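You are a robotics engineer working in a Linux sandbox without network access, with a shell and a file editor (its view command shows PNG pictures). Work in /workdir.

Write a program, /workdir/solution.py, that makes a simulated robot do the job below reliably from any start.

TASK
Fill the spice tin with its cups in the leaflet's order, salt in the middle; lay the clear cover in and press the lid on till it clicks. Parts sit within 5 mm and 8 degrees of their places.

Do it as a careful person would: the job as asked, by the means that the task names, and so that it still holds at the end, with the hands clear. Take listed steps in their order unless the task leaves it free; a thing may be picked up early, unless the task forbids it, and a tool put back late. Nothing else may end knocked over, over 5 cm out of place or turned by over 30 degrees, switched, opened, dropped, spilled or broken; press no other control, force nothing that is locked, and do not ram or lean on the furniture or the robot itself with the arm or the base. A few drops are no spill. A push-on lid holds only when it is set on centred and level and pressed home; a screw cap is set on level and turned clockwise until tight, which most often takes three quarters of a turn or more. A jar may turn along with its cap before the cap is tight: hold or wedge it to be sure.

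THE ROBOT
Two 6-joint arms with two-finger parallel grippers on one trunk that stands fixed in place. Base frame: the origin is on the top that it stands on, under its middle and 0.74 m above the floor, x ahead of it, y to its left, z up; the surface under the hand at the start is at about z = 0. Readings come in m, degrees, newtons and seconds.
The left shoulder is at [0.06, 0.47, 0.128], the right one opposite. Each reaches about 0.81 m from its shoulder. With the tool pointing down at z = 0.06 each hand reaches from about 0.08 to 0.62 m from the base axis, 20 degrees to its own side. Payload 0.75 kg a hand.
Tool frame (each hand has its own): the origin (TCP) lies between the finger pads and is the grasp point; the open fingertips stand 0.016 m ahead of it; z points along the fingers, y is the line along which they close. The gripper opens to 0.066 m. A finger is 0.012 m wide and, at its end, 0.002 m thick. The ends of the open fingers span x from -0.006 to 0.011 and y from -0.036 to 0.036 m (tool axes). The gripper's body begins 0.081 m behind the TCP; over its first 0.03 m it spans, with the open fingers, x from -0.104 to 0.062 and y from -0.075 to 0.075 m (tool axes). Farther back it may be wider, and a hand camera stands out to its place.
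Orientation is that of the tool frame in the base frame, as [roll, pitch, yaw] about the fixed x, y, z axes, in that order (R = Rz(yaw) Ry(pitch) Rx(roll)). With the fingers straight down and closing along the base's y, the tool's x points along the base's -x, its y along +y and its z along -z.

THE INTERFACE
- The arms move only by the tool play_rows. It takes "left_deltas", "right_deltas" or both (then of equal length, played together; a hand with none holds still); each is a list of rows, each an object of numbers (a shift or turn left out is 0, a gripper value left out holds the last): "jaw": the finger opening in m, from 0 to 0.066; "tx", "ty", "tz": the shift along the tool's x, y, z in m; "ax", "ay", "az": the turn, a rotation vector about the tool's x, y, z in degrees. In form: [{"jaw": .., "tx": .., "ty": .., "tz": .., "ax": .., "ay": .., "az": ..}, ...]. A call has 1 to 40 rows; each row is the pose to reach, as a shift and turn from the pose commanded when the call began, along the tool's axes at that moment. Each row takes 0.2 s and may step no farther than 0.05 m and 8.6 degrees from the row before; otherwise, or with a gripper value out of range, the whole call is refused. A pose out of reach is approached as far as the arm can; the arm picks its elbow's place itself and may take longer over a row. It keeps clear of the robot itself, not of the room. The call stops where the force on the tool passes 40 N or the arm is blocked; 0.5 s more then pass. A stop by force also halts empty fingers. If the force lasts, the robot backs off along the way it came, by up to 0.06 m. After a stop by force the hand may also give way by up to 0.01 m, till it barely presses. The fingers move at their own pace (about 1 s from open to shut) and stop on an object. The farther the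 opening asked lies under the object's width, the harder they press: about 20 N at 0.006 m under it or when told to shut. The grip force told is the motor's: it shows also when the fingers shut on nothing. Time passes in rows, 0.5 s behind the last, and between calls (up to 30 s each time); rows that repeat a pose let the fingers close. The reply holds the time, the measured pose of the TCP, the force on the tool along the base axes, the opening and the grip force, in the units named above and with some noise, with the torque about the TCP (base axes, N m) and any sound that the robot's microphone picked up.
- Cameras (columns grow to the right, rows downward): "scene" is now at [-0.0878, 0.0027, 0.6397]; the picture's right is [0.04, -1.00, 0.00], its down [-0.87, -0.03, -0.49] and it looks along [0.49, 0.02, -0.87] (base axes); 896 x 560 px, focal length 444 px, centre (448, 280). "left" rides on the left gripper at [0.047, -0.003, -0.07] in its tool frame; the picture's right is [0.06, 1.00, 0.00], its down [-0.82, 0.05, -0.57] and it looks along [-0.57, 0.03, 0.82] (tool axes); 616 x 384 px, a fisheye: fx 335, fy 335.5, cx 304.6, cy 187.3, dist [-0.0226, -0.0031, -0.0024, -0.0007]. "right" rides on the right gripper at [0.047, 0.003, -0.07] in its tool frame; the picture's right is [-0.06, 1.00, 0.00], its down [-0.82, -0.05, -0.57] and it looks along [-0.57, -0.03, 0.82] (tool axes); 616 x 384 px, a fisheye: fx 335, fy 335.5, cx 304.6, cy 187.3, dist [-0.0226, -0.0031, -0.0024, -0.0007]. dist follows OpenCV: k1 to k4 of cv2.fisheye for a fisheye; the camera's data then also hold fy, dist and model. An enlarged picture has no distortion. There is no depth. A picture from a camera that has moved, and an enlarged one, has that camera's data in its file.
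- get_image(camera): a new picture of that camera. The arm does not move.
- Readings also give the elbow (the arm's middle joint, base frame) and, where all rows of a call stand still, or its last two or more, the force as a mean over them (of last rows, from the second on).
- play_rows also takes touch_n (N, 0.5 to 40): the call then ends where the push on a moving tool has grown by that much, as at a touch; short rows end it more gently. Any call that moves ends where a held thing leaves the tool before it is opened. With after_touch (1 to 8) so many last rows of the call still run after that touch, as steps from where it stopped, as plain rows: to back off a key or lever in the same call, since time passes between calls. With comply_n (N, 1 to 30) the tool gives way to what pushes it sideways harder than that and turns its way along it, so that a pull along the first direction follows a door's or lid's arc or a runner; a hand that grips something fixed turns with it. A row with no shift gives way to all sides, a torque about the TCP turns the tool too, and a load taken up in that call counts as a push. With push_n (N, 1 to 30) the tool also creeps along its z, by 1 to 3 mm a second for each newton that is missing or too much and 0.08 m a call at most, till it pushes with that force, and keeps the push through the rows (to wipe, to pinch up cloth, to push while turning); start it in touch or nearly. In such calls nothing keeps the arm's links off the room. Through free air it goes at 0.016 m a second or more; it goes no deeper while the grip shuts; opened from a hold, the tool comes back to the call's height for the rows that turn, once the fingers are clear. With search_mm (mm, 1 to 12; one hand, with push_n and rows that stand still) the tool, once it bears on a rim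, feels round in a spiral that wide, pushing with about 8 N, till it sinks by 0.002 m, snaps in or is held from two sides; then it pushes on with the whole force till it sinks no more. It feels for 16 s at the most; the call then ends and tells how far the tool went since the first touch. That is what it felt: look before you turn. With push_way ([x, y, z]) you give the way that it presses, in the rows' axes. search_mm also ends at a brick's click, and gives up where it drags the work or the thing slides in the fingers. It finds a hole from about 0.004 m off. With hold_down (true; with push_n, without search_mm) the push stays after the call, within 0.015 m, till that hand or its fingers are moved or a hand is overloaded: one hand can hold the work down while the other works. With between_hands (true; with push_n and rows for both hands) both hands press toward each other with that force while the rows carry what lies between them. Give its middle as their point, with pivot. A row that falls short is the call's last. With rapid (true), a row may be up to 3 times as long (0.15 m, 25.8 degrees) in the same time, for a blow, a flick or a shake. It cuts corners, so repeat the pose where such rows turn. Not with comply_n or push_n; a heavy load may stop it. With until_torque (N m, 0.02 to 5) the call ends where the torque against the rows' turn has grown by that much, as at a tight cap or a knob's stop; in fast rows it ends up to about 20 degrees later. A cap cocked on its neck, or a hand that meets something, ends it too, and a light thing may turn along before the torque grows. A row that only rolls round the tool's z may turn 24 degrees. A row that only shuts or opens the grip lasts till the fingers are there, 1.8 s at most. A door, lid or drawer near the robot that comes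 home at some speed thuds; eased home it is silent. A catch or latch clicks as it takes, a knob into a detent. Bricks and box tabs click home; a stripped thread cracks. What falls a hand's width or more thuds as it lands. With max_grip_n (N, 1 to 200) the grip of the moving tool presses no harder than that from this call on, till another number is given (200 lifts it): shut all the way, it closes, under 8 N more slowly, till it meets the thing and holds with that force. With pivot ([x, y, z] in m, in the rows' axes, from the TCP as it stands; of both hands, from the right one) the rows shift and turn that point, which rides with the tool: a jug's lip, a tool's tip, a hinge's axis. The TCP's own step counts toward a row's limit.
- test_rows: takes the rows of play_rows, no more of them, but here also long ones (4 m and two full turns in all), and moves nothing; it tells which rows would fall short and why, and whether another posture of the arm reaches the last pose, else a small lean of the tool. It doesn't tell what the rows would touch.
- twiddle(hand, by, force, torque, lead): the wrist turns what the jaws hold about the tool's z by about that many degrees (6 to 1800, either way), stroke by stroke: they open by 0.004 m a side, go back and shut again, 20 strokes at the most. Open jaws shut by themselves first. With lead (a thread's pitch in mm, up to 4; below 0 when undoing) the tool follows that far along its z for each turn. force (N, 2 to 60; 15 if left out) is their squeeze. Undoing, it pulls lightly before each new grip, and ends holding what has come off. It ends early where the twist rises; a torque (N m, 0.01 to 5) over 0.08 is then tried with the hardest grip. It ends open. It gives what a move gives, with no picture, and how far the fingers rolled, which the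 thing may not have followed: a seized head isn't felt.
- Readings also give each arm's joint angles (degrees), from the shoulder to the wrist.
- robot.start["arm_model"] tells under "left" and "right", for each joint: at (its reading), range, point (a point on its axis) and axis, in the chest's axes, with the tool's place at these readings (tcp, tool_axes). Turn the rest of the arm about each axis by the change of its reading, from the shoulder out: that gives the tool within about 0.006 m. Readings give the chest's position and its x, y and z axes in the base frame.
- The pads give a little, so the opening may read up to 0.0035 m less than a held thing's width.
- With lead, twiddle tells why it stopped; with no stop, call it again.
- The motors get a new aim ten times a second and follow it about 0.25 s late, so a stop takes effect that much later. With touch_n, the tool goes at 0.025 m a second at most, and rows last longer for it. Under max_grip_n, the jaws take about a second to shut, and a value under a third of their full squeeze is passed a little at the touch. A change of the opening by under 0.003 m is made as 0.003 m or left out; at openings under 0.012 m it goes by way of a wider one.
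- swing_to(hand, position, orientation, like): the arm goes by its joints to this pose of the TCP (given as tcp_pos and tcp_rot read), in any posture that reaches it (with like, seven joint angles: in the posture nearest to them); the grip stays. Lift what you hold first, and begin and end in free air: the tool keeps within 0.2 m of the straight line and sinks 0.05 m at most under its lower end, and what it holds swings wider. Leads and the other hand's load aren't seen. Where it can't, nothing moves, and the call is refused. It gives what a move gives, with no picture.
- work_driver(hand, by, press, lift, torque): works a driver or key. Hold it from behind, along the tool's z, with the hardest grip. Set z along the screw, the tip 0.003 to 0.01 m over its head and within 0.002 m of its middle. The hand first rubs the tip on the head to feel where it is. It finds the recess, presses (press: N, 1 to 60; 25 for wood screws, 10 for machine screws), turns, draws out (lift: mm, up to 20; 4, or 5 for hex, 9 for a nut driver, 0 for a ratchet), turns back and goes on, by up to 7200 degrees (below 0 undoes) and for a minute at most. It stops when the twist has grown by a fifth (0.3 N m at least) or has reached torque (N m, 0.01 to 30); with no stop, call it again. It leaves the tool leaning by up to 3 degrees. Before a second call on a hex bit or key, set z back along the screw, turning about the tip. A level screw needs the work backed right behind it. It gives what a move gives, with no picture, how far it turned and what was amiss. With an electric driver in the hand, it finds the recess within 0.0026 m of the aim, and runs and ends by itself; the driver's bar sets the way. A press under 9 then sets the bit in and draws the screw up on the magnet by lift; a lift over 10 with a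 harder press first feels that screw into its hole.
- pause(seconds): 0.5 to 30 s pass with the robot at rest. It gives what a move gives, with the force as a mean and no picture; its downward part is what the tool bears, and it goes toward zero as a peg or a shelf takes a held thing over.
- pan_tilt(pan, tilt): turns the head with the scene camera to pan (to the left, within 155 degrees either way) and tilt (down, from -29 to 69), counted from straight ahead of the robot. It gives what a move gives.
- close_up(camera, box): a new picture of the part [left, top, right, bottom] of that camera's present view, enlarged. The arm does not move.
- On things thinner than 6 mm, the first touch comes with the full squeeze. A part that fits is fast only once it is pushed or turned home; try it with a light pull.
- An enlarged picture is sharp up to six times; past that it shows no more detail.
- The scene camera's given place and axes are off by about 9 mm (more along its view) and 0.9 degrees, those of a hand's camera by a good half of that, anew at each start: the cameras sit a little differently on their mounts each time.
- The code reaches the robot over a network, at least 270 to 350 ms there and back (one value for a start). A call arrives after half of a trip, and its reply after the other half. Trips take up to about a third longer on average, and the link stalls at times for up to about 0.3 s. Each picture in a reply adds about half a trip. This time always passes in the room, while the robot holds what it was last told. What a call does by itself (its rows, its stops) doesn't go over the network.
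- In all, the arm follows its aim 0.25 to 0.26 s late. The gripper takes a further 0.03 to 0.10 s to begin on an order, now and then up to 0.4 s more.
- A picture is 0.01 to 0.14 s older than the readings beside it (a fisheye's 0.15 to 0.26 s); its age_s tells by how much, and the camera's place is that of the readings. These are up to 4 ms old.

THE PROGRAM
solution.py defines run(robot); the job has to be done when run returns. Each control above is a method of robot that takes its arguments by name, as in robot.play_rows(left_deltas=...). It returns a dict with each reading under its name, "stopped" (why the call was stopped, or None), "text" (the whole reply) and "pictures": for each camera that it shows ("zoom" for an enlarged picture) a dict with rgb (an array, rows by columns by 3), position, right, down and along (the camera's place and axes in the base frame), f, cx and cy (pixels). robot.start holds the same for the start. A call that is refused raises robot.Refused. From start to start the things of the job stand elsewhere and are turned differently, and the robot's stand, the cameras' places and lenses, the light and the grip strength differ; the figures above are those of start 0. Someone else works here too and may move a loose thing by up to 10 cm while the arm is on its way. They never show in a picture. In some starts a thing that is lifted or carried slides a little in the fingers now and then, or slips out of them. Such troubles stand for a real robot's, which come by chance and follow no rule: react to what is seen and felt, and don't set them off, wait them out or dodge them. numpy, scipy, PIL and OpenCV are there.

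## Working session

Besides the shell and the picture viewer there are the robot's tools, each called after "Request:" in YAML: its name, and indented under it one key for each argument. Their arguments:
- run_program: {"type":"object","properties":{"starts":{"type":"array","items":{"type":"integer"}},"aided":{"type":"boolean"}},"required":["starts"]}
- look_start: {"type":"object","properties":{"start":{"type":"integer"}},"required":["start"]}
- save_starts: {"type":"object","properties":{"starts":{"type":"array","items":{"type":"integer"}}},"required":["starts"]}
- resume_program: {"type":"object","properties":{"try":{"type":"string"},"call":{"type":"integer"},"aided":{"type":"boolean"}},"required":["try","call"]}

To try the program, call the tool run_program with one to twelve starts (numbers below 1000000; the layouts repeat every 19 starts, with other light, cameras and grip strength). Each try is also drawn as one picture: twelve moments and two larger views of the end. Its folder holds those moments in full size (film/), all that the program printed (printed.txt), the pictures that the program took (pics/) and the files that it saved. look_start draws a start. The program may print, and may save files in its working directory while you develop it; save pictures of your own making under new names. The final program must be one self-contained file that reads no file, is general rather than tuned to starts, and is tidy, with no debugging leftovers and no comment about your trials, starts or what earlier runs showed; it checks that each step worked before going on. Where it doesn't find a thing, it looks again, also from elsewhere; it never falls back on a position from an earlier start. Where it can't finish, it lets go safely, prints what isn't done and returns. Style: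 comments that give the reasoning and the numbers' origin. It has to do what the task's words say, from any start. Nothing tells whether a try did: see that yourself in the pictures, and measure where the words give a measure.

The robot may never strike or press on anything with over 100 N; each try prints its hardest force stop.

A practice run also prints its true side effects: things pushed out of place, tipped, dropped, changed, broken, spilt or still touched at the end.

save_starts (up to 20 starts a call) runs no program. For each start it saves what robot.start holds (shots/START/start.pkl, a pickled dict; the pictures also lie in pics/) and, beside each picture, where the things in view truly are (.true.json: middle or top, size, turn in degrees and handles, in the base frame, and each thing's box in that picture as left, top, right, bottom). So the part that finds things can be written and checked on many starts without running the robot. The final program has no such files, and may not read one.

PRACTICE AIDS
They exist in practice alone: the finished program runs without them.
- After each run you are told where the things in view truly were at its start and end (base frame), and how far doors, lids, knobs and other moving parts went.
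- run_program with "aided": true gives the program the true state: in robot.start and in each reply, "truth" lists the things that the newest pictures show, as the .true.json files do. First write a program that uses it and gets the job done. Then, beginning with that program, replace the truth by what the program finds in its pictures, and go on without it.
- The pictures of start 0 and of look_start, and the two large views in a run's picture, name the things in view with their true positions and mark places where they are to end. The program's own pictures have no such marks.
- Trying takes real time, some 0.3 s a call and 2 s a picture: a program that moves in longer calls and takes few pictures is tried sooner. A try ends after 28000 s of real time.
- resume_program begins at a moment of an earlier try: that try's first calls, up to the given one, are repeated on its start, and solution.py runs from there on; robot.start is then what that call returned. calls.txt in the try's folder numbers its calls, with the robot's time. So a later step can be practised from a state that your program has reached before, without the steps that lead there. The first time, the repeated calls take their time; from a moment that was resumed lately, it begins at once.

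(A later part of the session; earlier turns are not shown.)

View /workdir/pics/a.png

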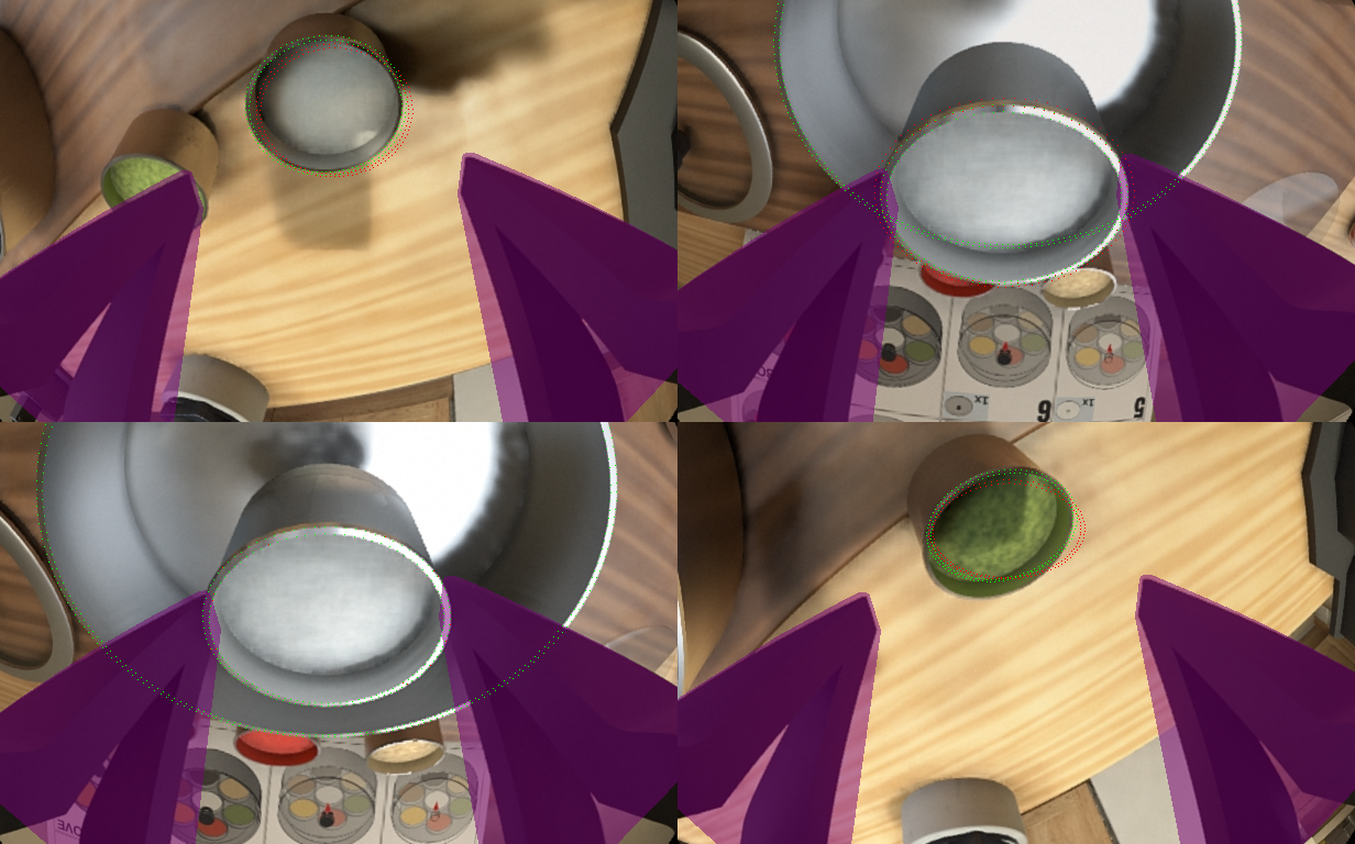

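```bash
cd /workdir && wc -l src/*.py && cat src/p1_base.py src/p2_vision.py
```

```text
  192 src/p1_base.py
  232 src/p2_vision.py
  268 src/p3_arm.py
  170 src/p4_plan.py
  186 src/p5_scene.py
  163 src/p6_job.py
 1211 total
"""Fill the spice tin with its cups, lay the clear cover in and press the lid on.

All parts are round and of known size, so one picture of a rim gives a part's
whole pose.  The scene camera finds the parts and checks each step.  A hand's
camera measures a part before it is gripped, how it sits in the fingers, and
the tin before the part goes in.

Lengths are in m, angles in degrees.  Poses are 4 x 4 matrices in the "world":
the base frame as the scene camera sees it, levelled on the tin's rim.
"""
from dataclasses import dataclass, replace
from itertools import product

import cv2
import numpy as np
from scipy.ndimage import gaussian_filter1d, maximum_filter
from scipy.optimize import least_squares, linear_sum_assignment
from scipy.spatial.transform import Rotation


class Trouble(Exception):
    """A step did not work; after a new look it may be tried again."""


# ---------------------------------------------------------------- geometry

X, Y, Z = np.eye(3)


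def norm(v):
    return np.linalg.norm(v, axis=-1)


def unit(v):
    return v / norm(v)[..., None]


def turn(vector):
    return Rotation.from_rotvec(vector, degrees=True).as_matrix()


def turn_of(matrix):
    return Rotation.from_matrix(matrix[:3, :3]).as_rotvec(degrees=True)


def spin(angles, axis):
    """The turn about an axis by one angle, or by each of several."""
    return turn(np.multiply.outer(angles, axis))


def wrap(angle):
    return (angle + 180) % 360 - 180


def toward(angle):
    """The level unit vector at this angle from the x axis."""
    a = np.radians(angle)
    return np.stack([np.cos(a), np.sin(a), 0 * a], -1)


def heading_of(v):
    return np.degrees(np.arctan2(v[..., 1], v[..., 0]))


def between(u, v):
    return np.degrees(np.arctan2(norm(np.cross(u, v)), u @ v))


def align(u, v):
    """The least turn that takes the unit vector u to v."""
    axis = np.cross(u, v)
    return turn(axis / (norm(axis) + 1e-12) * between(u, v))


def pose(position=(0, 0, 0), axes=np.eye(3)):
    T = np.tile(np.eye(4), axes.shape[:-2] + (1, 1))
    T[..., :3, :3], T[..., :3, 3] = axes, position
    return T


def about(pivot, axes):
    """The motion that turns about a point."""
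    return pose(pivot - axes @ pivot, axes)


def apply(T, points):
    """Points moved by a pose, or by each of a stack of poses."""
    shift = T[:, None, :3, 3] if T.ndim == 3 else T[:3, 3]
    return points @ T[..., :3, :3].swapaxes(-1, -2) + shift


inverse = np.linalg.inv


def down(heading, lean=0):
    """Tool axes with the fingers down.  The hand camera looks along the
    heading; a positive lean points the fingers that way, the wrist behind."""
    return spin(heading, Z) @ spin(180 - lean, Y)


# ---------------------------------------------------------------- the parts

@dataclass(frozen=True)
class Shape:
    height: float
    radius: float
    grip_width: float
    rings: tuple    # circles seen from above: depth under the top, inner and outer radius


# Sizes of this tin set, measured in close-ups.  Cover and lid are held by their knobs.
TIN = Shape(0.062, 0.0915, 0, ((0, 0.0889, 0.0915),))
CUP = Shape(0.038, 0.0285, 0.057, ((0, 0.027, 0.0285),))
COVER = Shape(0.018, 0.0865, 0.016, ((0, 0.008, 0.008), (0.015, 0.0865, 0.0865)))
LID = Shape(0.034, 0.091, 0.028, ((0, 0.014, 0.014), (0.024, 0.074, 0.074), (0.024, 0.091, 0.091)))
TIN_BORE = TIN.rings[0][1]
TIN_FLOOR = 0.002
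# The ring of cups stands 0.6 mm off the wall, which may guide a cup; that leaves
# 2.8 mm to the salt cup, on whose rim it would catch.
RING = TIN_BORE - CUP.radius - 0.0006
BOARD_HALF = np.array([0.155, 0.34])
BOARD_TOP = 0.012


@dataclass(frozen=True)
class Part:
    shape: Shape
    top: np.ndarray     # middle of its rim, or of its knob's top
    axis: np.ndarray

    @property
    def foot(self):
        return self.top - self.shape.height * self.axis

    def moved(self, T):
        return Part(self.shape, apply(T, self.top), T[:3, :3] @ self.axis)

    def circle(self, radius, depth=0, count=48):
        spokes = toward(np.arange(count) * 360 / count) @ align(Z, self.axis).T
        return self.top - depth * self.axis + radius * spokes

    def body(self):
        """Points round the part's bulk."""
        depth = self.shape.rings[-1][0]
        return np.vstack([self.circle(self.shape.radius, d) for d in (depth, self.shape.height)])

    def gap(self, points):
        """How far the points are from the part; negative inside it."""
        up = (points - self.top) @ self.axis
        out = norm(points - self.top - up[..., None] * self.axis)
        gaps = []
        for depth, inner, outer in self.shape.rings:
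            side = np.maximum(out - outer, inner - out) if self.shape is TIN else out - outer
            above = up + depth
            gaps.append(np.where((side > 0) & (above > 0), np.hypot(side, above), np.maximum(side, above)))
        return np.min(gaps, 0)

    def outline(self, count=96):
        lines = []
        for depth, inner, outer in self.shape.rings:
            n = count if outer > 0.02 else count // 3
            points = self.circle((inner + outer) / 2, depth, n)
            along = np.cross(self.axis, unit(points - points.mean(0)))
            lines.append(Outline(points, along, np.cross(along, self.axis) * (outer - inner) / 2))
        return Outline.join(lines)


@dataclass(frozen=True)
class Outline:
    """Points on lines that show in a picture.  A line is a band, such as a rim's
    top, that reaches by `half` to either side; for a plain edge that is zero."""
    points: np.ndarray
    along: np.ndarray
    half: np.ndarray

    @staticmethod
    def join(lines):
        return Outline(*(np.vstack([getattr(line, name) for line in lines])
                         for name in ("points", "along", "half")))

    @staticmethod
    def edge(a, b, count):
        points = np.linspace(a, b, count + 2)[1:-1]
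        return Outline(points, np.tile(unit(points[1] - points[0]), (count, 1)), 0 * points)

    def only(self, keep):
        return Outline(self.points[keep], self.along[keep], self.half[keep])

    def moved(self, T):
        return Outline(apply(T, self.points), self.along @ T[:3, :3].T, self.half @ T[:3, :3].T)


# ---------------------------------------------------------------- pictures

class View:
    """A picture and the pose of its camera."""

    def __init__(self, picture, place):
        self.place = place
        self.focal = np.array([picture["f"], picture.get("fy", picture["f"])])
        self.centre = np.array([picture["cx"], picture["cy"]]) - 0.5   # OpenCV counts from pixel middles
        self.fisheye = picture["dist"] if picture.get("model") == "fisheye" else None
        self.image = cv2.GaussianBlur(picture["rgb"].astype(np.float32), (0, 0), 0.7)

    @staticmethod
    def given_place(picture):
        axes = np.array([picture["right"], picture["down"], picture["along"]]).T
        return pose(picture["position"], Rotation.from_matrix(axes).as_matrix())

    @property
    def eye(self):
        return self.place[:3, 3]

    def project(self, points):
        p = (points - self.eye) @ self.place[:3, :3]
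        if self.fisheye is None:
            return p[..., :2] / p[..., 2:] * self.focal + self.centre
        off = norm(p[..., :2]) + 1e-12
        angle = np.minimum(np.arctan2(off, p[..., 2]), 1.4)   # the polynomial folds back farther out
        bent = angle * np.polyval([*self.fisheye[::-1], 1], angle ** 2)
        return p[..., :2] * (bent / off)[..., None] * self.focal + self.centre

    def sample(self, pixels):
        """Colours at a 2-D array of pixels; NaN outside the picture and where it is masked."""
        u = pixels.astype(np.float32)
        return cv2.remap(self.image, u[..., 0], u[..., 1], cv2.INTER_LINEAR,
                         borderMode=cv2.BORDER_CONSTANT, borderValue=(np.nan,) * 3)

    def colours(self, points):
        return self.sample(self.project(points)[None])[0]

    def mask(self, points, margin=3):
        """Blank out what the convex body round these points hides."""
        hidden = np.zeros(self.image.shape[:2], np.uint8)
        hull = cv2.convexHull(np.rint(self.project(points)).astype(np.int32))
        cv2.fillConvexPoly(hidden, hull, 1)
        cv2.polylines(hidden, [hull], True, 1, 2 * margin)
        self.image[hidden > 0] = np.nan


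def grain(colours):
    """Camera noise grows with the root of the brightness; this is 1 at a middle grey."""
    return np.sqrt(colours.mean(-1, keepdims=True) + 20) / 10


def contrast(colour_steps):
    return np.nan_to_num(norm(colour_steps)) / np.sqrt(3)


PIXEL_STEP = 0.5


def edges_across(view, pixels, normals, reach):
    """Edges that cross short lines through the pixels squarely: for each the
    line's index, the place along it, a weight from 0 to 1, and whether the
    picture gets brighter there."""
    places = np.arange(-reach, reach + 1e-6, PIXEL_STEP)
    lines = pixels[:, None] + places[None, :, None] * normals[:, None]
    sideways = 1.2 * normals[:, None, ::-1] * [1, -1]
    left, middle, right = (view.sample(lines + k * sideways) for k in (-1, 0, 1))
    mean = (left + middle + right) / 3
    slope = np.gradient(mean, PIXEL_STEP, axis=1) / grain(mean)
    across, along = contrast(slope), contrast((right - left) / 2.4 / grain(mean))
    before, here, after = across[:, :-2], across[:, 1:-1], across[:, 2:]
    # 1.2 grey levels a pixel is just over the noise.
    i, j = np.nonzero((here > before) & (here >= after) & (before > 0) & (after > 0)
                      & (here > 1.2) & (along[:, 1:-1] < 0.5 * here + 0.5))
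    a, b, c = before[i, j], here[i, j], after[i, j]
    peak = places[j + 1] + PIXEL_STEP * 0.5 * (a - c) / (a - 2 * b + c)
    return i, peak, b / (b + 3), slope[i, j + 1].sum(-1) > 0


@dataclass
class Fit:
    motion: np.ndarray      # takes the outline to where the picture shows it
    support: np.ndarray     # for each point from 0 (no edge) to 1; NaN where it is out of sight
    spread: np.ndarray      # covariance of the pivot's shift and of the turn

    @property
    def quality(self):
        """Mean support; an outline that is mostly out of sight counts for less."""
        seen = ~np.isnan(self.support)
        return self.support[seen].sum() / max(seen.sum(), 0.25 * len(seen))


def fit(view, outline, pivot, doubt, reach, axes=np.eye(3)):
    """Move the outline rigidly on to the picture's edges.

    doubt: how far it may be off (one sigma), as three shifts along the axes and
    three turns about them.  reach: how far to look, in pixels.  Each round tries
    motions through random picks of edges, refines the best, and looks nearer.
    """
    random = np.random.default_rng(0)
    doubt = np.array(doubt, float)
    basis = np.kron(np.eye(2), axes) * doubt
    basis = basis[:, doubt > 0]
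    free = basis.shape[1]
    count = len(outline.points)

    def motion(x):
        step = basis @ x
        return pose(step[:3]) @ about(pivot, turn(step[3:]))

    def pixels(x, offset=0):
        return view.project(apply(motion(x), outline.points + offset))

    x = np.zeros(free)
    spans = [reach / 2.5 ** k for k in range(4) if reach / 2.5 ** k > 3] + [3, 2]
    for span in spans:
        middle = pixels(x)
        normals = unit(pixels(x, 1e-5 * outline.along) - middle + 1e-12)[:, ::-1] * [1, -1]
        half = np.abs(((pixels(x, outline.half) - middle) * normals).sum(1))
        slopes = np.stack([((pixels(x + 1e-3 * e) - middle) * normals).sum(1) * 1e3
                           for e in np.eye(free)], 1)
        i, place, weight, rising = edges_across(view, middle, normals, np.ceil(span + half.max() + 2))
        # An edge may be either side of a band; rims are more often light than dark.
        index = np.r_[i, i]
        offset = np.r_[place + half[i], place - half[i]]
        weight = np.r_[weight * np.where(rising, 1, 0.5), weight * np.where(rising, 0.5, 1)]
        near = np.abs(offset) <= span
        index, offset, weight = index[near], offset[near], weight[near]
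        if len(index) < 10:
            return Fit(motion(x), np.zeros(count), basis @ basis.T)
        tolerance = max(0.6, span / 14)
        rows = slopes[index]

        guesses = [np.zeros(free)]
        if span > 3:
            bins = int(2 * span / PIXEL_STEP) + 3

            def bin_of(value):
                return np.clip(np.rint((value + span) / PIXEL_STEP).astype(int) + 1, 0, bins - 1)

            votes = np.zeros((count, bins))
            np.add.at(votes, (index, bin_of(offset)), weight)
            blur = tolerance / PIXEL_STEP
            votes = np.minimum(2.5 * blur * gaussian_filter1d(votes, blur, axis=1, mode="constant"), 1.6)
            chance = votes[index, bin_of(offset)] ** 2 * weight
            picks = random.choice(len(index), (1500, free), p=chance / chance.sum())
            A = rows[picks].transpose(0, 2, 1) / tolerance
            steps = np.linalg.solve(A @ A.transpose(0, 2, 1) + np.eye(free),
                                    A @ offset[picks][..., None] / tolerance - x[:, None])[..., 0]
            scores = votes[np.arange(count), bin_of(steps @ slopes.T)].sum(1) - ((x + steps) ** 2).sum(1) / 2
            guesses += list(steps[np.argsort(-scores)[:12]])

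        results = []
        for step in guesses:
            for width in tolerance * np.array([2, 1.5, 1, 1, 1, 1]):
                agree = weight * np.exp(-((offset - rows @ step) / width) ** 2 / 2)
                weighted = rows.T * agree / width ** 2
                stiffness = weighted @ rows + np.eye(free)
                step = np.linalg.solve(stiffness, weighted @ offset - x)
            support = np.minimum(np.bincount(index, agree, count), 1.6)
            results.append((support.sum() - ((x + step) ** 2).sum() / 2, step, support, stiffness))
        _, step, support, stiffness = max(results, key=lambda result: result[0])
        x = x + step

    support = support / 1.6
    support[np.isnan(view.sample(pixels(x)[None])[0, :, 0])] = np.nan
    return Fit(motion(x), support, basis @ inverse(stiffness) @ basis.T)


def fit_part(view, part, shift, tilt, reach):
    """The part where the picture shows it, and the fit's quality.  shift (one
    number or three) and tilt are the doubt; reach is in m at the part."""
    result = fit(view, part.outline(), part.top, [*np.broadcast_to(shift, 3), tilt, tilt, 0],
                 reach * view.focal[0] / norm(part.top - view.eye))
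    return part.moved(result.motion), result.quality


class TopView:
    """A picture laid out on a level plane, to search it for outlines."""
    CELL = 0.0015
    WAYS = 8

    def __init__(self, view, low, high, z):
        self.eye, self.z, self.low = view.eye, z, np.array(low[:2])
        xs, ys = (np.arange(a, b, self.CELL) for a, b in zip(low[:2], high[:2]))
        self.grid = np.stack(np.broadcast_arrays(xs[:, None], ys[None], z), -1)
        image = view.sample(view.project(self.grid))
        dx, dy = np.gradient(image, axis=(0, 1)) / grain(image)
        # How sharp an edge runs each way, less the mean nearby: so wood grain
        # and chequered cloth, which have edges all over, count for little.
        self.edges = []
        for c, s, _ in toward(np.arange(self.WAYS) * 180 / self.WAYS):
            sharp = np.maximum(contrast(c * dy - s * dx) - 1.5 * contrast(c * dx + s * dy) - 0.5, 0)
            edge = cv2.dilate((sharp / (sharp + 3)).astype(np.float32), np.ones((2, 2)), anchor=(0, 0))
            edge = cv2.blur(edge, (2, 2))
            self.edges.append(edge - cv2.blur(edge, (17, 17)))

    def match(self, outline):
        """For each cell, how well the outline matches with its origin there."""
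        total = 0
        eye = (self.eye[:2] - self.low) / self.CELL
        for point, along in zip(outline.points, outline.along):
            way = int(np.rint(heading_of(along) / 180 * self.WAYS)) % self.WAYS
            scale = (self.eye[2] - self.z) / (self.eye[2] - self.z - point[2])   # parallax
            row, column = eye + (point[:2] / self.CELL - eye) * scale
            total = total + cv2.warpAffine(self.edges[way], np.array([[scale, 0, column], [0, scale, row]]),
                                           self.grid.shape[1::-1],
                                           flags=cv2.INTER_NEAREST | cv2.WARP_INVERSE_MAP)
        return total / len(outline.points)

    def peaks(self, outlines, count):
        """The best matches of any of the outlines, as (place, which outline)."""
        scores = np.array([self.match(outline) for outline in outlines])
        best = scores.max(0)
        cells = np.argwhere((best == maximum_filter(best, 15)) & (best > 0))
        cells = sorted(map(tuple, cells), key=lambda cell: -best[cell])[:count]
        return [(self.grid[cell], scores[:, cell[0], cell[1]].argmax()) for cell in cells]


def search(view, shape, low, high, count, heights, axes=(Z,), doubt=(0.006, 4)):
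    """Parts of this shape between two corners, with their top near one of the heights and
    their axis near one of the axes: the best `count` as (quality, part), the best first."""
    top_view = TopView(view, np.array(low[:2]) - shape.radius, np.array(high[:2]) + shape.radius, heights[0])
    guesses = [Part(shape, (z - heights[0]) * Z, axis) for z, axis in product(heights, axes)]
    found = []
    for place, which in top_view.peaks([guess.outline(36) for guess in guesses], count):
        part, quality = fit_part(view, guesses[which].moved(pose(place)), *doubt, doubt[0])
        found.append((quality, part))
    return sorted(found, key=lambda entry: -entry[0])
```

```bash
cd /workdir && cat src/p3_arm.py src/p4_plan.py
```

```text
# ---------------------------------------------------------------- the arms

WIDE_OPEN = 0.066
FINGER_END = 0.016      # along the tool's z
# The middle of the 10 mm of finger pad that hold a part, in tool axes.
PAD = np.array([0.0035, 0, 0.011])


def finger(opening, side, heights):
    """Corners of one finger's cross-sections at these heights over its end, in tool
    axes.  It is a wedge, 11 x 2 mm at its end; the slopes are from its silhouette."""
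    inner = opening / 2 + 0.001
    return np.array([[x, side * y, FINGER_END - h] for h in heights
                     for x in (-0.002 - 0.3 * h, 0.0087 + 0.225 * h)
                     for y in (inner, inner + 0.002 + 0.33 * h)])


def hand_points(opening):
    """Points on the fingers, the rail, the camera and its bracket, in tool axes."""
    heights = np.r_[0:0.016:0.002, 0.016:0.066:0.005]
    return np.vstack([finger(opening, 1, heights), finger(opening, -1, heights),
                      list(product((-0.025, 0.025), (-0.075, 0.075), [-0.081])),
                      list(product([0.062], (-0.022, 0.022), (-0.068, -0.11))),
                      list(product([-0.105], (-0.022, 0.022), (-0.09, -0.135)))])


def fingertip_outline(opening):
    """The three edges of each fingertip that the hand's camera sees against the room."""
    edges = []
    for side in (1, -1):
        y = side * (opening / 2 + 0.001)
        back, front = np.array([-0.002, y, FINGER_END]), np.array([0.0087, y, FINGER_END])
        rib = front + side * 0.0015 * Y
        edges += [Outline.edge(back, front, 12),
                  Outline.edge(back, back + 0.014 * np.array([-0.17, 0, -1]), 12),
                  Outline.edge(rib, rib + 0.014 * np.array([0.225, side * 0.33, -1]), 12)]
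    return Outline.join(edges)


class Linkage:
    """Kinematics of one arm: waist, shoulder, elbow and a three-axis wrist.
    The angles are the waist's heading, the upper arm's rise, the elbow's bend,
    and the wrist's roll, pitch and roll."""

    def __init__(self, model, chest):
        shoulder, elbow, wrist = np.array(model["point"])[[1, 3, 5]]
        self.shoulder = shoulder + chest
        self.upper, self.fore, self.hand = norm(np.diff([shoulder, elbow, wrist, model["tcp"]], axis=0))

    @staticmethod
    def _links(waist, rise, bend):
        upper = spin(waist, Z) @ spin(-rise, Y)
        return upper, upper @ spin(bend, Y)

    def pose_at(self, angles):
        upper, fore = self._links(*angles[:3])
        hand = fore @ Rotation.from_euler("XYX", angles[3:], degrees=True).as_matrix()
        return pose(self.shoulder + (self.upper * upper + self.fore * fore + self.hand * hand) @ X,
                    hand @ spin(90, Y))

    def wrist(self, T):
        """The wrist's centre, counted from the shoulder."""
        return T[..., :3, 3] - self.hand * T[..., :3, 2] - self.shoulder

    def angles_at(self, T):
        w = self.wrist(T)
        cosine = (norm(w) ** 2 - self.upper ** 2 - self.fore ** 2) / (2 * self.upper * self.fore)
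        bend = np.arccos(np.clip(cosine, -1, 1))
        rise = (np.arctan2(w[..., 2], norm(w[..., :2]))
                + np.arctan2(self.fore * np.sin(bend), self.upper + self.fore * np.cos(bend)))
        arm = [heading_of(w), np.degrees(rise), np.degrees(bend)]
        hand = self._links(*arm)[1].swapaxes(-1, -2) @ T[..., :3, :3] @ spin(-90, Y)
        return np.concatenate([np.stack(arm, -1), Rotation.from_matrix(hand).as_euler("XYX", degrees=True)], -1)

    def to_polar(self, T):
        """The wrist's heading, radius and height, and the tool's yaw from that
        heading, its lean and its side tilt.  Straight lines in these keep a cup
        level and the wrist in reach, and never roll it through its stop."""
        w = self.wrist(T)
        axes = spin(-heading_of(w), Z) @ T[:3, :3] @ spin(180, Y)
        return np.r_[heading_of(w), norm(w[:2]), w[2], Rotation.from_matrix(axes).as_euler("ZYX", degrees=True)]

    def from_polar(self, c):
        axes = spin(c[0], Z) @ Rotation.from_euler("ZYX", c[3:], degrees=True).as_matrix() @ spin(180, Y)
        return pose(self.shoulder + c[1] * toward(c[0]) + c[2] * Z + self.hand * axes[:, 2], axes)


class Arm:
    """One arm with its camera, steered by true poses in the world."""
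    # A joint is taken to reverse only for more than its stick-slip jumps.
    DEADBAND = np.array([0.06, 0.3, 0.15, 0.1, 0.1, 0.2])
    # Feedback is bounded, so that a blocked hand presses with a few newtons only.
    TRIM_LIMIT = np.array([0.6, 1.2, 1.2, 1, 1, 1])

    def __init__(self, robot, side):
        self.robot, self.side = robot, side
        self.link = Linkage(robot.start["arm_model"][side], robot.start["chest position"])
        self.inward = -np.sign(self.link.shoulder[1])
        self.offsets, self.shift = np.zeros(6), np.zeros(3)     # true less read; see calibrate
        self.way, self.trim = np.zeros(6), np.zeros(6)
        self.held = None                                        # the part in the fingers, in tool axes
        self.aim = self._take(robot.start)
        self.given_mount = inverse(self.aim) @ View.given_place(robot.start["pictures"][side])
        self.mount = self.given_mount

    def _take(self, reply):
        axes = Rotation.from_euler("xyz", reply[self.side + "_tcp_rot"], degrees=True).as_matrix()
        reading = pose(reply[self.side + "_tcp_pos"], axes)
        self.angles = self.link.angles_at(reading)
        self.opening = reply[self.side + "_opening"]
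        return reading

    def pose_at(self, angles):
        return pose(self.shift) @ self.link.pose_at(angles + self.offsets)

    def angles_at(self, T):
        return self.link.angles_at(pose(-self.shift) @ T) - self.offsets

    @property
    def pose(self):
        return self.pose_at(self.angles)

    def strain(self, poses):
        """For each pose, how near it is to the arm's limits: 0 for easy, inf for out of reach."""
        waist, rise, bend, _, pitch, roll = self.angles_at(poses).T
        radius = norm((poses[:, :3, 3] - self.link.shoulder)[:, :2])
        # Value, where it begins to count, and limit.  The limits lie a little inside
        # the joints' ranges; the trunk ends the waist's inward swing at 76 degrees.
        limits = [(-bend, -50, -18), (waist * self.inward, 66, 73.5), (-waist * self.inward, 20, 60),
                  (-rise, -20, -12), (bend, 130, 150), (pitch, 110, 122), (-pitch, -30, -15),
                  (abs(roll), 60, 165), (-radius, -0.22, -0.165)]
        shares = np.array([np.maximum(value - easy, 0) / (limit - easy) for value, easy, limit in limits])
        return np.where(shares.max(0) > 1, np.inf, (shares ** 2).sum(0))

    # ---- moving

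    def _lag(self, angles):
        """How far the soft joints stay behind their aims: by the arm's weight, and
        by friction against the way they last turned.  Both grow with the radius."""
        radius = self.link.upper * toward(angles[1])[0] + self.link.fore * toward(angles[1] - angles[2])[0]
        sag = np.array([0, 2.0 * radius, -0.6, 0, 0, 0])
        friction = np.array([0.12, 1.4 * radius, 0.3, 0.12, 0.12, 0.12])
        return sag + self.way * friction

    def play(self, aims, jaw=None, **options):
        """Command these poses in turn, in rows within the interface's limits."""
        steps = [self.aim]
        for aim in aims:
            start = steps[-1]
            change = inverse(start) @ aim
            shift, angle = change[:3, 3], turn_of(change)
            count = int(max(norm(shift) / 0.045, norm(angle) / 8.2)) + 1
            steps += [start @ pose(shift * k / count, turn(angle * k / count)) for k in range(1, count + 1)]
        for first in range(1, len(steps), 40):
            chunk = steps[first:first + 40]
            rows = []
            for aim in chunk:
                change = inverse(self.aim) @ aim
                rows.append(dict(zip(("tx", "ty", "tz", "ax", "ay", "az"),
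                                     map(float, np.r_[change[:3, 3], turn_of(change)]))))
                if jaw is not None:
                    rows[-1]["jaw"] = float(jaw)
            reply = self.robot.play_rows(**{self.side + "_deltas": rows}, **options)
            self._take(reply)
            self.aim = chunk[-1]
            if reply["stopped"]:
                # The command now stands about where the arm does.
                self.aim = self.link.pose_at(self.angles + self._lag(self.angles))
                break
        return reply

    def follow(self, poses, **options):
        """Pass through true poses, aiming ahead of each joint by its lag."""
        aims, turned_at = [], self.angles
        for T in poses:
            angles = self.angles_at(T)
            turned = abs(angles - turned_at) > self.DEADBAND
            self.way = np.where(turned, np.sign(angles - turned_at), self.way)
            turned_at = np.where(turned, angles, turned_at)
            aims.append(self.link.pose_at(angles + self._lag(angles) + self.trim))
        reply = self.play(aims, **options)
        if reply["stopped"]:
            raise Trouble(f"the {self.side} arm was stopped: {reply['stopped']}")

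    def step(self, T, pace=0.008):
        """A short straight move, by `pace` a row; what it misses by trims the next."""
        start = self.pose
        change = inverse(start) @ T
        count = int(max(norm(change[:3, 3]) / pace, norm(turn_of(change)) / 5)) + 1
        self.follow([start @ pose(change[:3, 3] * s, turn(turn_of(change) * s))
                     for s in np.arange(1, count + 1) / count])
        self.trim = np.clip(self.trim + 0.6 * (self.angles_at(T) - self.angles), -self.TRIM_LIMIT, self.TRIM_LIMIT)

    def ease(self, T, back=Z, aside=0.0012, stride=0.03):
        """Come down to a pose along the line from `back`, in steps that shrink, since the
        joints' friction lets each miss by some 3 mm in height.  Ends within `aside` of
        the line if it can.  Returns the height left, which is large if the way was blocked."""
        point = PAD if self.held is None else self.held.foot

        def miss():
            off = apply(self.pose, point) - apply(T, point)
            return off[2] / back[2], norm(off - off[2] / back[2] * back)

        stalls = there = 0
        for _ in range(20):
            height, off_line = miss()
            there += height < 0.002
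            if abs(height) < 0.002 and off_line < aside or there > 4 or stalls > 2:
                break
            left = max(min(0.3 * height, height - 0.005), height - stride, 0)
            self.step(pose(left * back) @ T)
            stalls = stalls + 1 if height > 0.002 and height - miss()[0] < 0.001 else 0
        return miss()[0]

    def route(self, start, end):
        """Poses along a sweep round the shoulder that starts and ends gently, and
        does its rising early and its sinking late."""
        a, b = (self.link.to_polar(pose(-self.shift) @ T) for T in (start, end))
        length = np.hypot(np.radians(b[0] - a[0]) * max(a[1], b[1]), norm((b - a)[1:3]))
        count = int(max(length / 0.022, abs(b[0] + b[3] - a[0] - a[3]) / 5, norm((b - a)[4:]) / 4)) + 3
        poses = []
        for s in (1 - np.cos(np.pi * np.arange(1, count + 1) / count)) / 2:
            c = a + s * (b - a)
            c[2] = a[2] + (b[2] - a[2]) * (s ** 3 if b[2] < a[2] else 1 - (1 - s) ** 3)
            c[1] = min(c[1], np.sqrt((self.link.upper + self.link.fore - 0.003) ** 2 - c[2] ** 2))
            poses.append(pose(self.shift) @ self.link.from_polar(c))
        return poses

    def travel(self, T):
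        self.trim = np.zeros(6)
        self.follow(self.route(self.pose, T))
        miss = norm((self.pose - T)[:3, 3])
        if miss > 0.03:
            raise Trouble(f"the {self.side} arm stayed {miss * 1000:.0f} mm short of its goal")

    def rest_pose(self):
        """Straight ahead of its shoulder, the arm hides nothing from the scene camera."""
        return pose(self.link.shoulder * [1, 1, 0] + [0.25, 0, 0.21], down(0))

    def swing_to_rest(self):
        """A swing takes an absolute pose, so after it the command is known exactly."""
        self.aim = self.rest_pose()
        angles = Rotation.from_matrix(self.aim[:3, :3]).as_euler("xyz", degrees=True)
        self._take(self.robot.swing_to(hand=self.side, position=self.aim[:3, 3].tolist(),
                                       orientation=angles.tolist()))

    def set_jaw(self, opening):
        self.play([self.aim], jaw=opening)

    # ---- seeing

    def snap(self):
        picture = self.robot.get_image(camera=self.side)["pictures"][self.side]
        self.angles = self.link.angles_at(View.given_place(picture) @ inverse(self.given_mount))
        return picture

    def view(self, picture, angles):
        """A picture taken at these joint readings, with the fingers masked out."""
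        T = self.pose_at(angles)
        view = View(picture, T @ self.mount)
        for side in (1, -1):
            view.mask(apply(T, finger(self.opening, side, np.arange(0, 0.07, 0.008))))
        return view

    def look(self):
        return self.view(self.snap(), self.angles)


# ---------------------------------------------------------------- calibration

def find_mount(arm, pictures):
    """Where the camera sits on the hand, from the fingertips.  They are black and
    keep their place, so the brightest of several pictures shows them cleanly."""
    view = View({**pictures[0], "rgb": np.max([picture["rgb"] for picture in pictures], 0)}, arm.given_mount)
    result = fit(view, fingertip_outline(arm.opening), view.eye,
                 [0.005, 0.005, 0.008, 0.5, 0.5, 0.5], 50, view.place[:3, :3])
    if result.quality < 0.4:
        raise Trouble(f"the {arm.side} fingertips were not made out")
    return inverse(result.motion) @ arm.given_mount


def viewpoints(arm, tin):
    """Poses that show the tin, with the wrist rolled and pitched in various ways."""
    ahead = heading_of(tin.top - arm.link.shoulder)
    sight = arm.mount[:3, 3] + 0.25 * (spin(8, Y) @ arm.mount[:3, 2])   # a little over the fingertips
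    chosen = []
    for wanted in ((0, 5), (65, -12), (110, -20), (-20, -20), (-65, -10), (-110, -20)):
        options = np.array(sorted(product(range(-120, 121, 10), range(-30, 21, 5)),
                                  key=lambda o: np.hypot((o[0] - wanted[0]) / 2, o[1] - wanted[1])))
        axes = down(ahead + options[:, 0], options[:, 1])
        poses = pose(tin.top - axes @ sight, axes)
        good = (arm.strain(poses) < 1.5) & (poses[:, 2, 3] > tin.top[2] + 0.08)
        chosen += list(poses[good][:1])
    return chosen


def solve_offsets(arm, tin, sightings):
    """Joint offsets, the shoulder's shift and the camera's turn that best explain
    the sightings: (joint readings, the tin in the camera's axes).  Returns the
    median miss.  The doubts follow the errors that the robot's description gives."""
    doubt = np.r_[1, 0.7, 0.7, 3, 2, 2.5, 0.015, 0.015, 0.008, 0.5, 0.5, 0.5]
    mount = arm.mount

    def misses(x):
        values = x * doubt
        arm.offsets, arm.shift = values[:6], values[6:9]
        arm.mount = about(PAD, turn(values[9:])) @ mount
        seen = [part.moved(arm.pose_at(angles) @ arm.mount) for angles, part in sightings]
        return np.array([np.r_[part.top - tin.top, np.cross(part.axis, tin.axis)[:2]] for part in seen])

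    noise = np.array([0.0007] * 3 + [np.radians(0.5)] * 2)

    def residuals(x):
        scaled = (misses(x) / noise).ravel()
        return np.r_[scaled / (1 + scaled ** 2 / 9) ** 0.25, x]     # a stray sighting counts for less

    return np.median(norm(misses(least_squares(residuals, np.zeros(len(doubt))).x)[:, :3]))


def calibrate(arm, tin):
    """The readings are some millimetres and degrees off the truth.  Look at the tin
    from several sides, and solve for the errors."""
    arm.offsets, arm.shift, arm.mount = np.zeros(6), np.zeros(3), arm.given_mount
    shots, sightings = [], []
    for T in viewpoints(arm, tin):
        arm.travel(T)
        shots.append((arm.snap(), arm.angles))
    if len(shots) < 4:
        raise Trouble(f"the {arm.side} hand cannot get round the tin to look at it")
    arm.mount = find_mount(arm, [picture for picture, _ in shots])
    heights = tin.top[2] + np.array([0, -0.008, 0.008, -0.016, 0.016])
    for picture, angles in shots:
        view = arm.view(picture, angles)
        for quality, seen in search(view, TIN, tin.top - 0.06, tin.top + 0.06, 2, heights, doubt=(0.012, 4))[:1]:
            if quality > 0.45:
                sightings.append((angles, seen.moved(inverse(view.place))))
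    if len(sightings) < 4:
        raise Trouble(f"the {arm.side} hand saw the tin only {len(sightings)} times")
    miss = solve_offsets(arm, tin, sightings)
    if miss > 0.002:
        raise Trouble(f"the {arm.side} hand's views of the tin disagree by {miss * 1000:.1f} mm")


# ---------------------------------------------------------------- planning

HOVER = 0.06            # the hand looks at a part from this far back
CARRY_FOOT = 0.102      # carried parts clear the tin's rim by 28 mm
HEADINGS = np.arange(-180, 180, 5.0)


@dataclass(frozen=True)
class Grip:
    lean: float
    ahead: float    # the fingers stand this far ahead of the part's axis
    depth: float    # the pads' middle lies this far under its top

    def holding(self, shape):
        """A part held with this grip, in tool axes."""
        to_tool = down(0, self.lean).T
        return Part(shape, PAD + to_tool @ [-self.ahead, 0, self.depth], to_tool @ Z)


def hand_for(part, held, heading):
    """The pose (or poses) of a hand that holds `held` just where `part` is."""
    upright = align(down(0) @ held.axis, Z) @ down(0)
    axes = align(Z, part.axis) @ spin(heading, Z) @ upright
    return pose(part.top - axes @ held.top, axes)


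def raised(part, foot=CARRY_FOOT):
    """The part upright over its place, at carrying height."""
    return Part(part.shape, np.r_[part.top[:2], max(foot, part.foot[2] + 0.02) + part.shape.height], Z)


def open_for(shape, in_tin):
    """In the tin there is room for 2 mm a side only."""
    return shape.grip_width + 0.004 if in_tin else min(shape.grip_width + 0.02, WIDE_OPEN)


@dataclass
class Stop:
    """One end of a move: the part as it stands there, and what stands round it."""
    part: Part
    others: list
    board: np.ndarray
    above: Part         # where it is, at carrying height, on its way in or out
    in_tin: bool

    def costs(self, arm, held, headings=HEADINGS):
        """For each heading, how awkward it is to stand here with this hold."""
        poses = hand_for(self.part, held, headings)
        costs = np.maximum(arm.strain(poses), arm.strain(hand_for(self.above, held, headings)))
        costs[np.isinf(arm.strain(poses @ pose(-HOVER * Z)))] = np.inf
        possible = np.isfinite(costs)
        points = apply(poses[possible], hand_points(open_for(self.part.shape, self.in_tin)))
        # The leaflet leans back from the board's far edge by 20 degrees.
        on_board = apply(inverse(self.board), points)
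        gaps = (BOARD_HALF[0] + 0.008 + 0.3 * on_board[..., 2] - on_board[..., 0]).min(1) - 0.005
        for other in self.others:
            if norm(other.top - self.part.top) < other.shape.radius + 0.12:
                gaps = np.minimum(gaps, other.gap(points).min(1))
        ample, least = (0.004, -0.003) if self.in_tin else (0.012, 0.001)
        costs[possible] += np.where(gaps < least, np.inf, 6 * (np.maximum(ample - gaps, 0) / (ample - least)) ** 2)
        return costs

    def best(self, arm, held):
        """The least cost of standing here with this hold, and its heading."""
        costs = self.costs(arm, held)
        return costs.min(), HEADINGS[costs.argmin()]


def grips_for(shape):
    """The grips to choose from, each with what it costs.  A lean adds reach and keeps the
    fingers off the tin's wall; an offset or shallow grip keeps them off the next cups."""
    variants = [(0, 0.0065), (0.003, 0.0055), (-0.003, 0.0055)] if shape is CUP else [(0, 0.0055)]
    return {Grip(lean, ahead, depth): (lean / 30) ** 2 + (0.5 if lean < 0 else 0) + (0.4 if ahead else 0)
            for lean in range(-20, 36, 5) for ahead, depth in variants if ahead * lean >= 0}


@dataclass
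class Move:
    cost: float
    arm: Arm
    grip: Grip
    heading: float      # at the pick


def plan_move(arms, source, goal):
    """The easiest arm, grip and heading that take a part from one stop to the other."""
    moves = []
    for arm, (grip, cost) in product(arms, grips_for(source.part.shape).items()):
        held = grip.holding(source.part.shape)
        taking, heading = source.best(arm, held)
        leaving = goal.best(arm, held)[0] if np.isfinite(taking) else np.inf
        moves.append(Move(cost + taking + leaving, arm, grip, heading))
    return min(moves, key=lambda move: move.cost)
```

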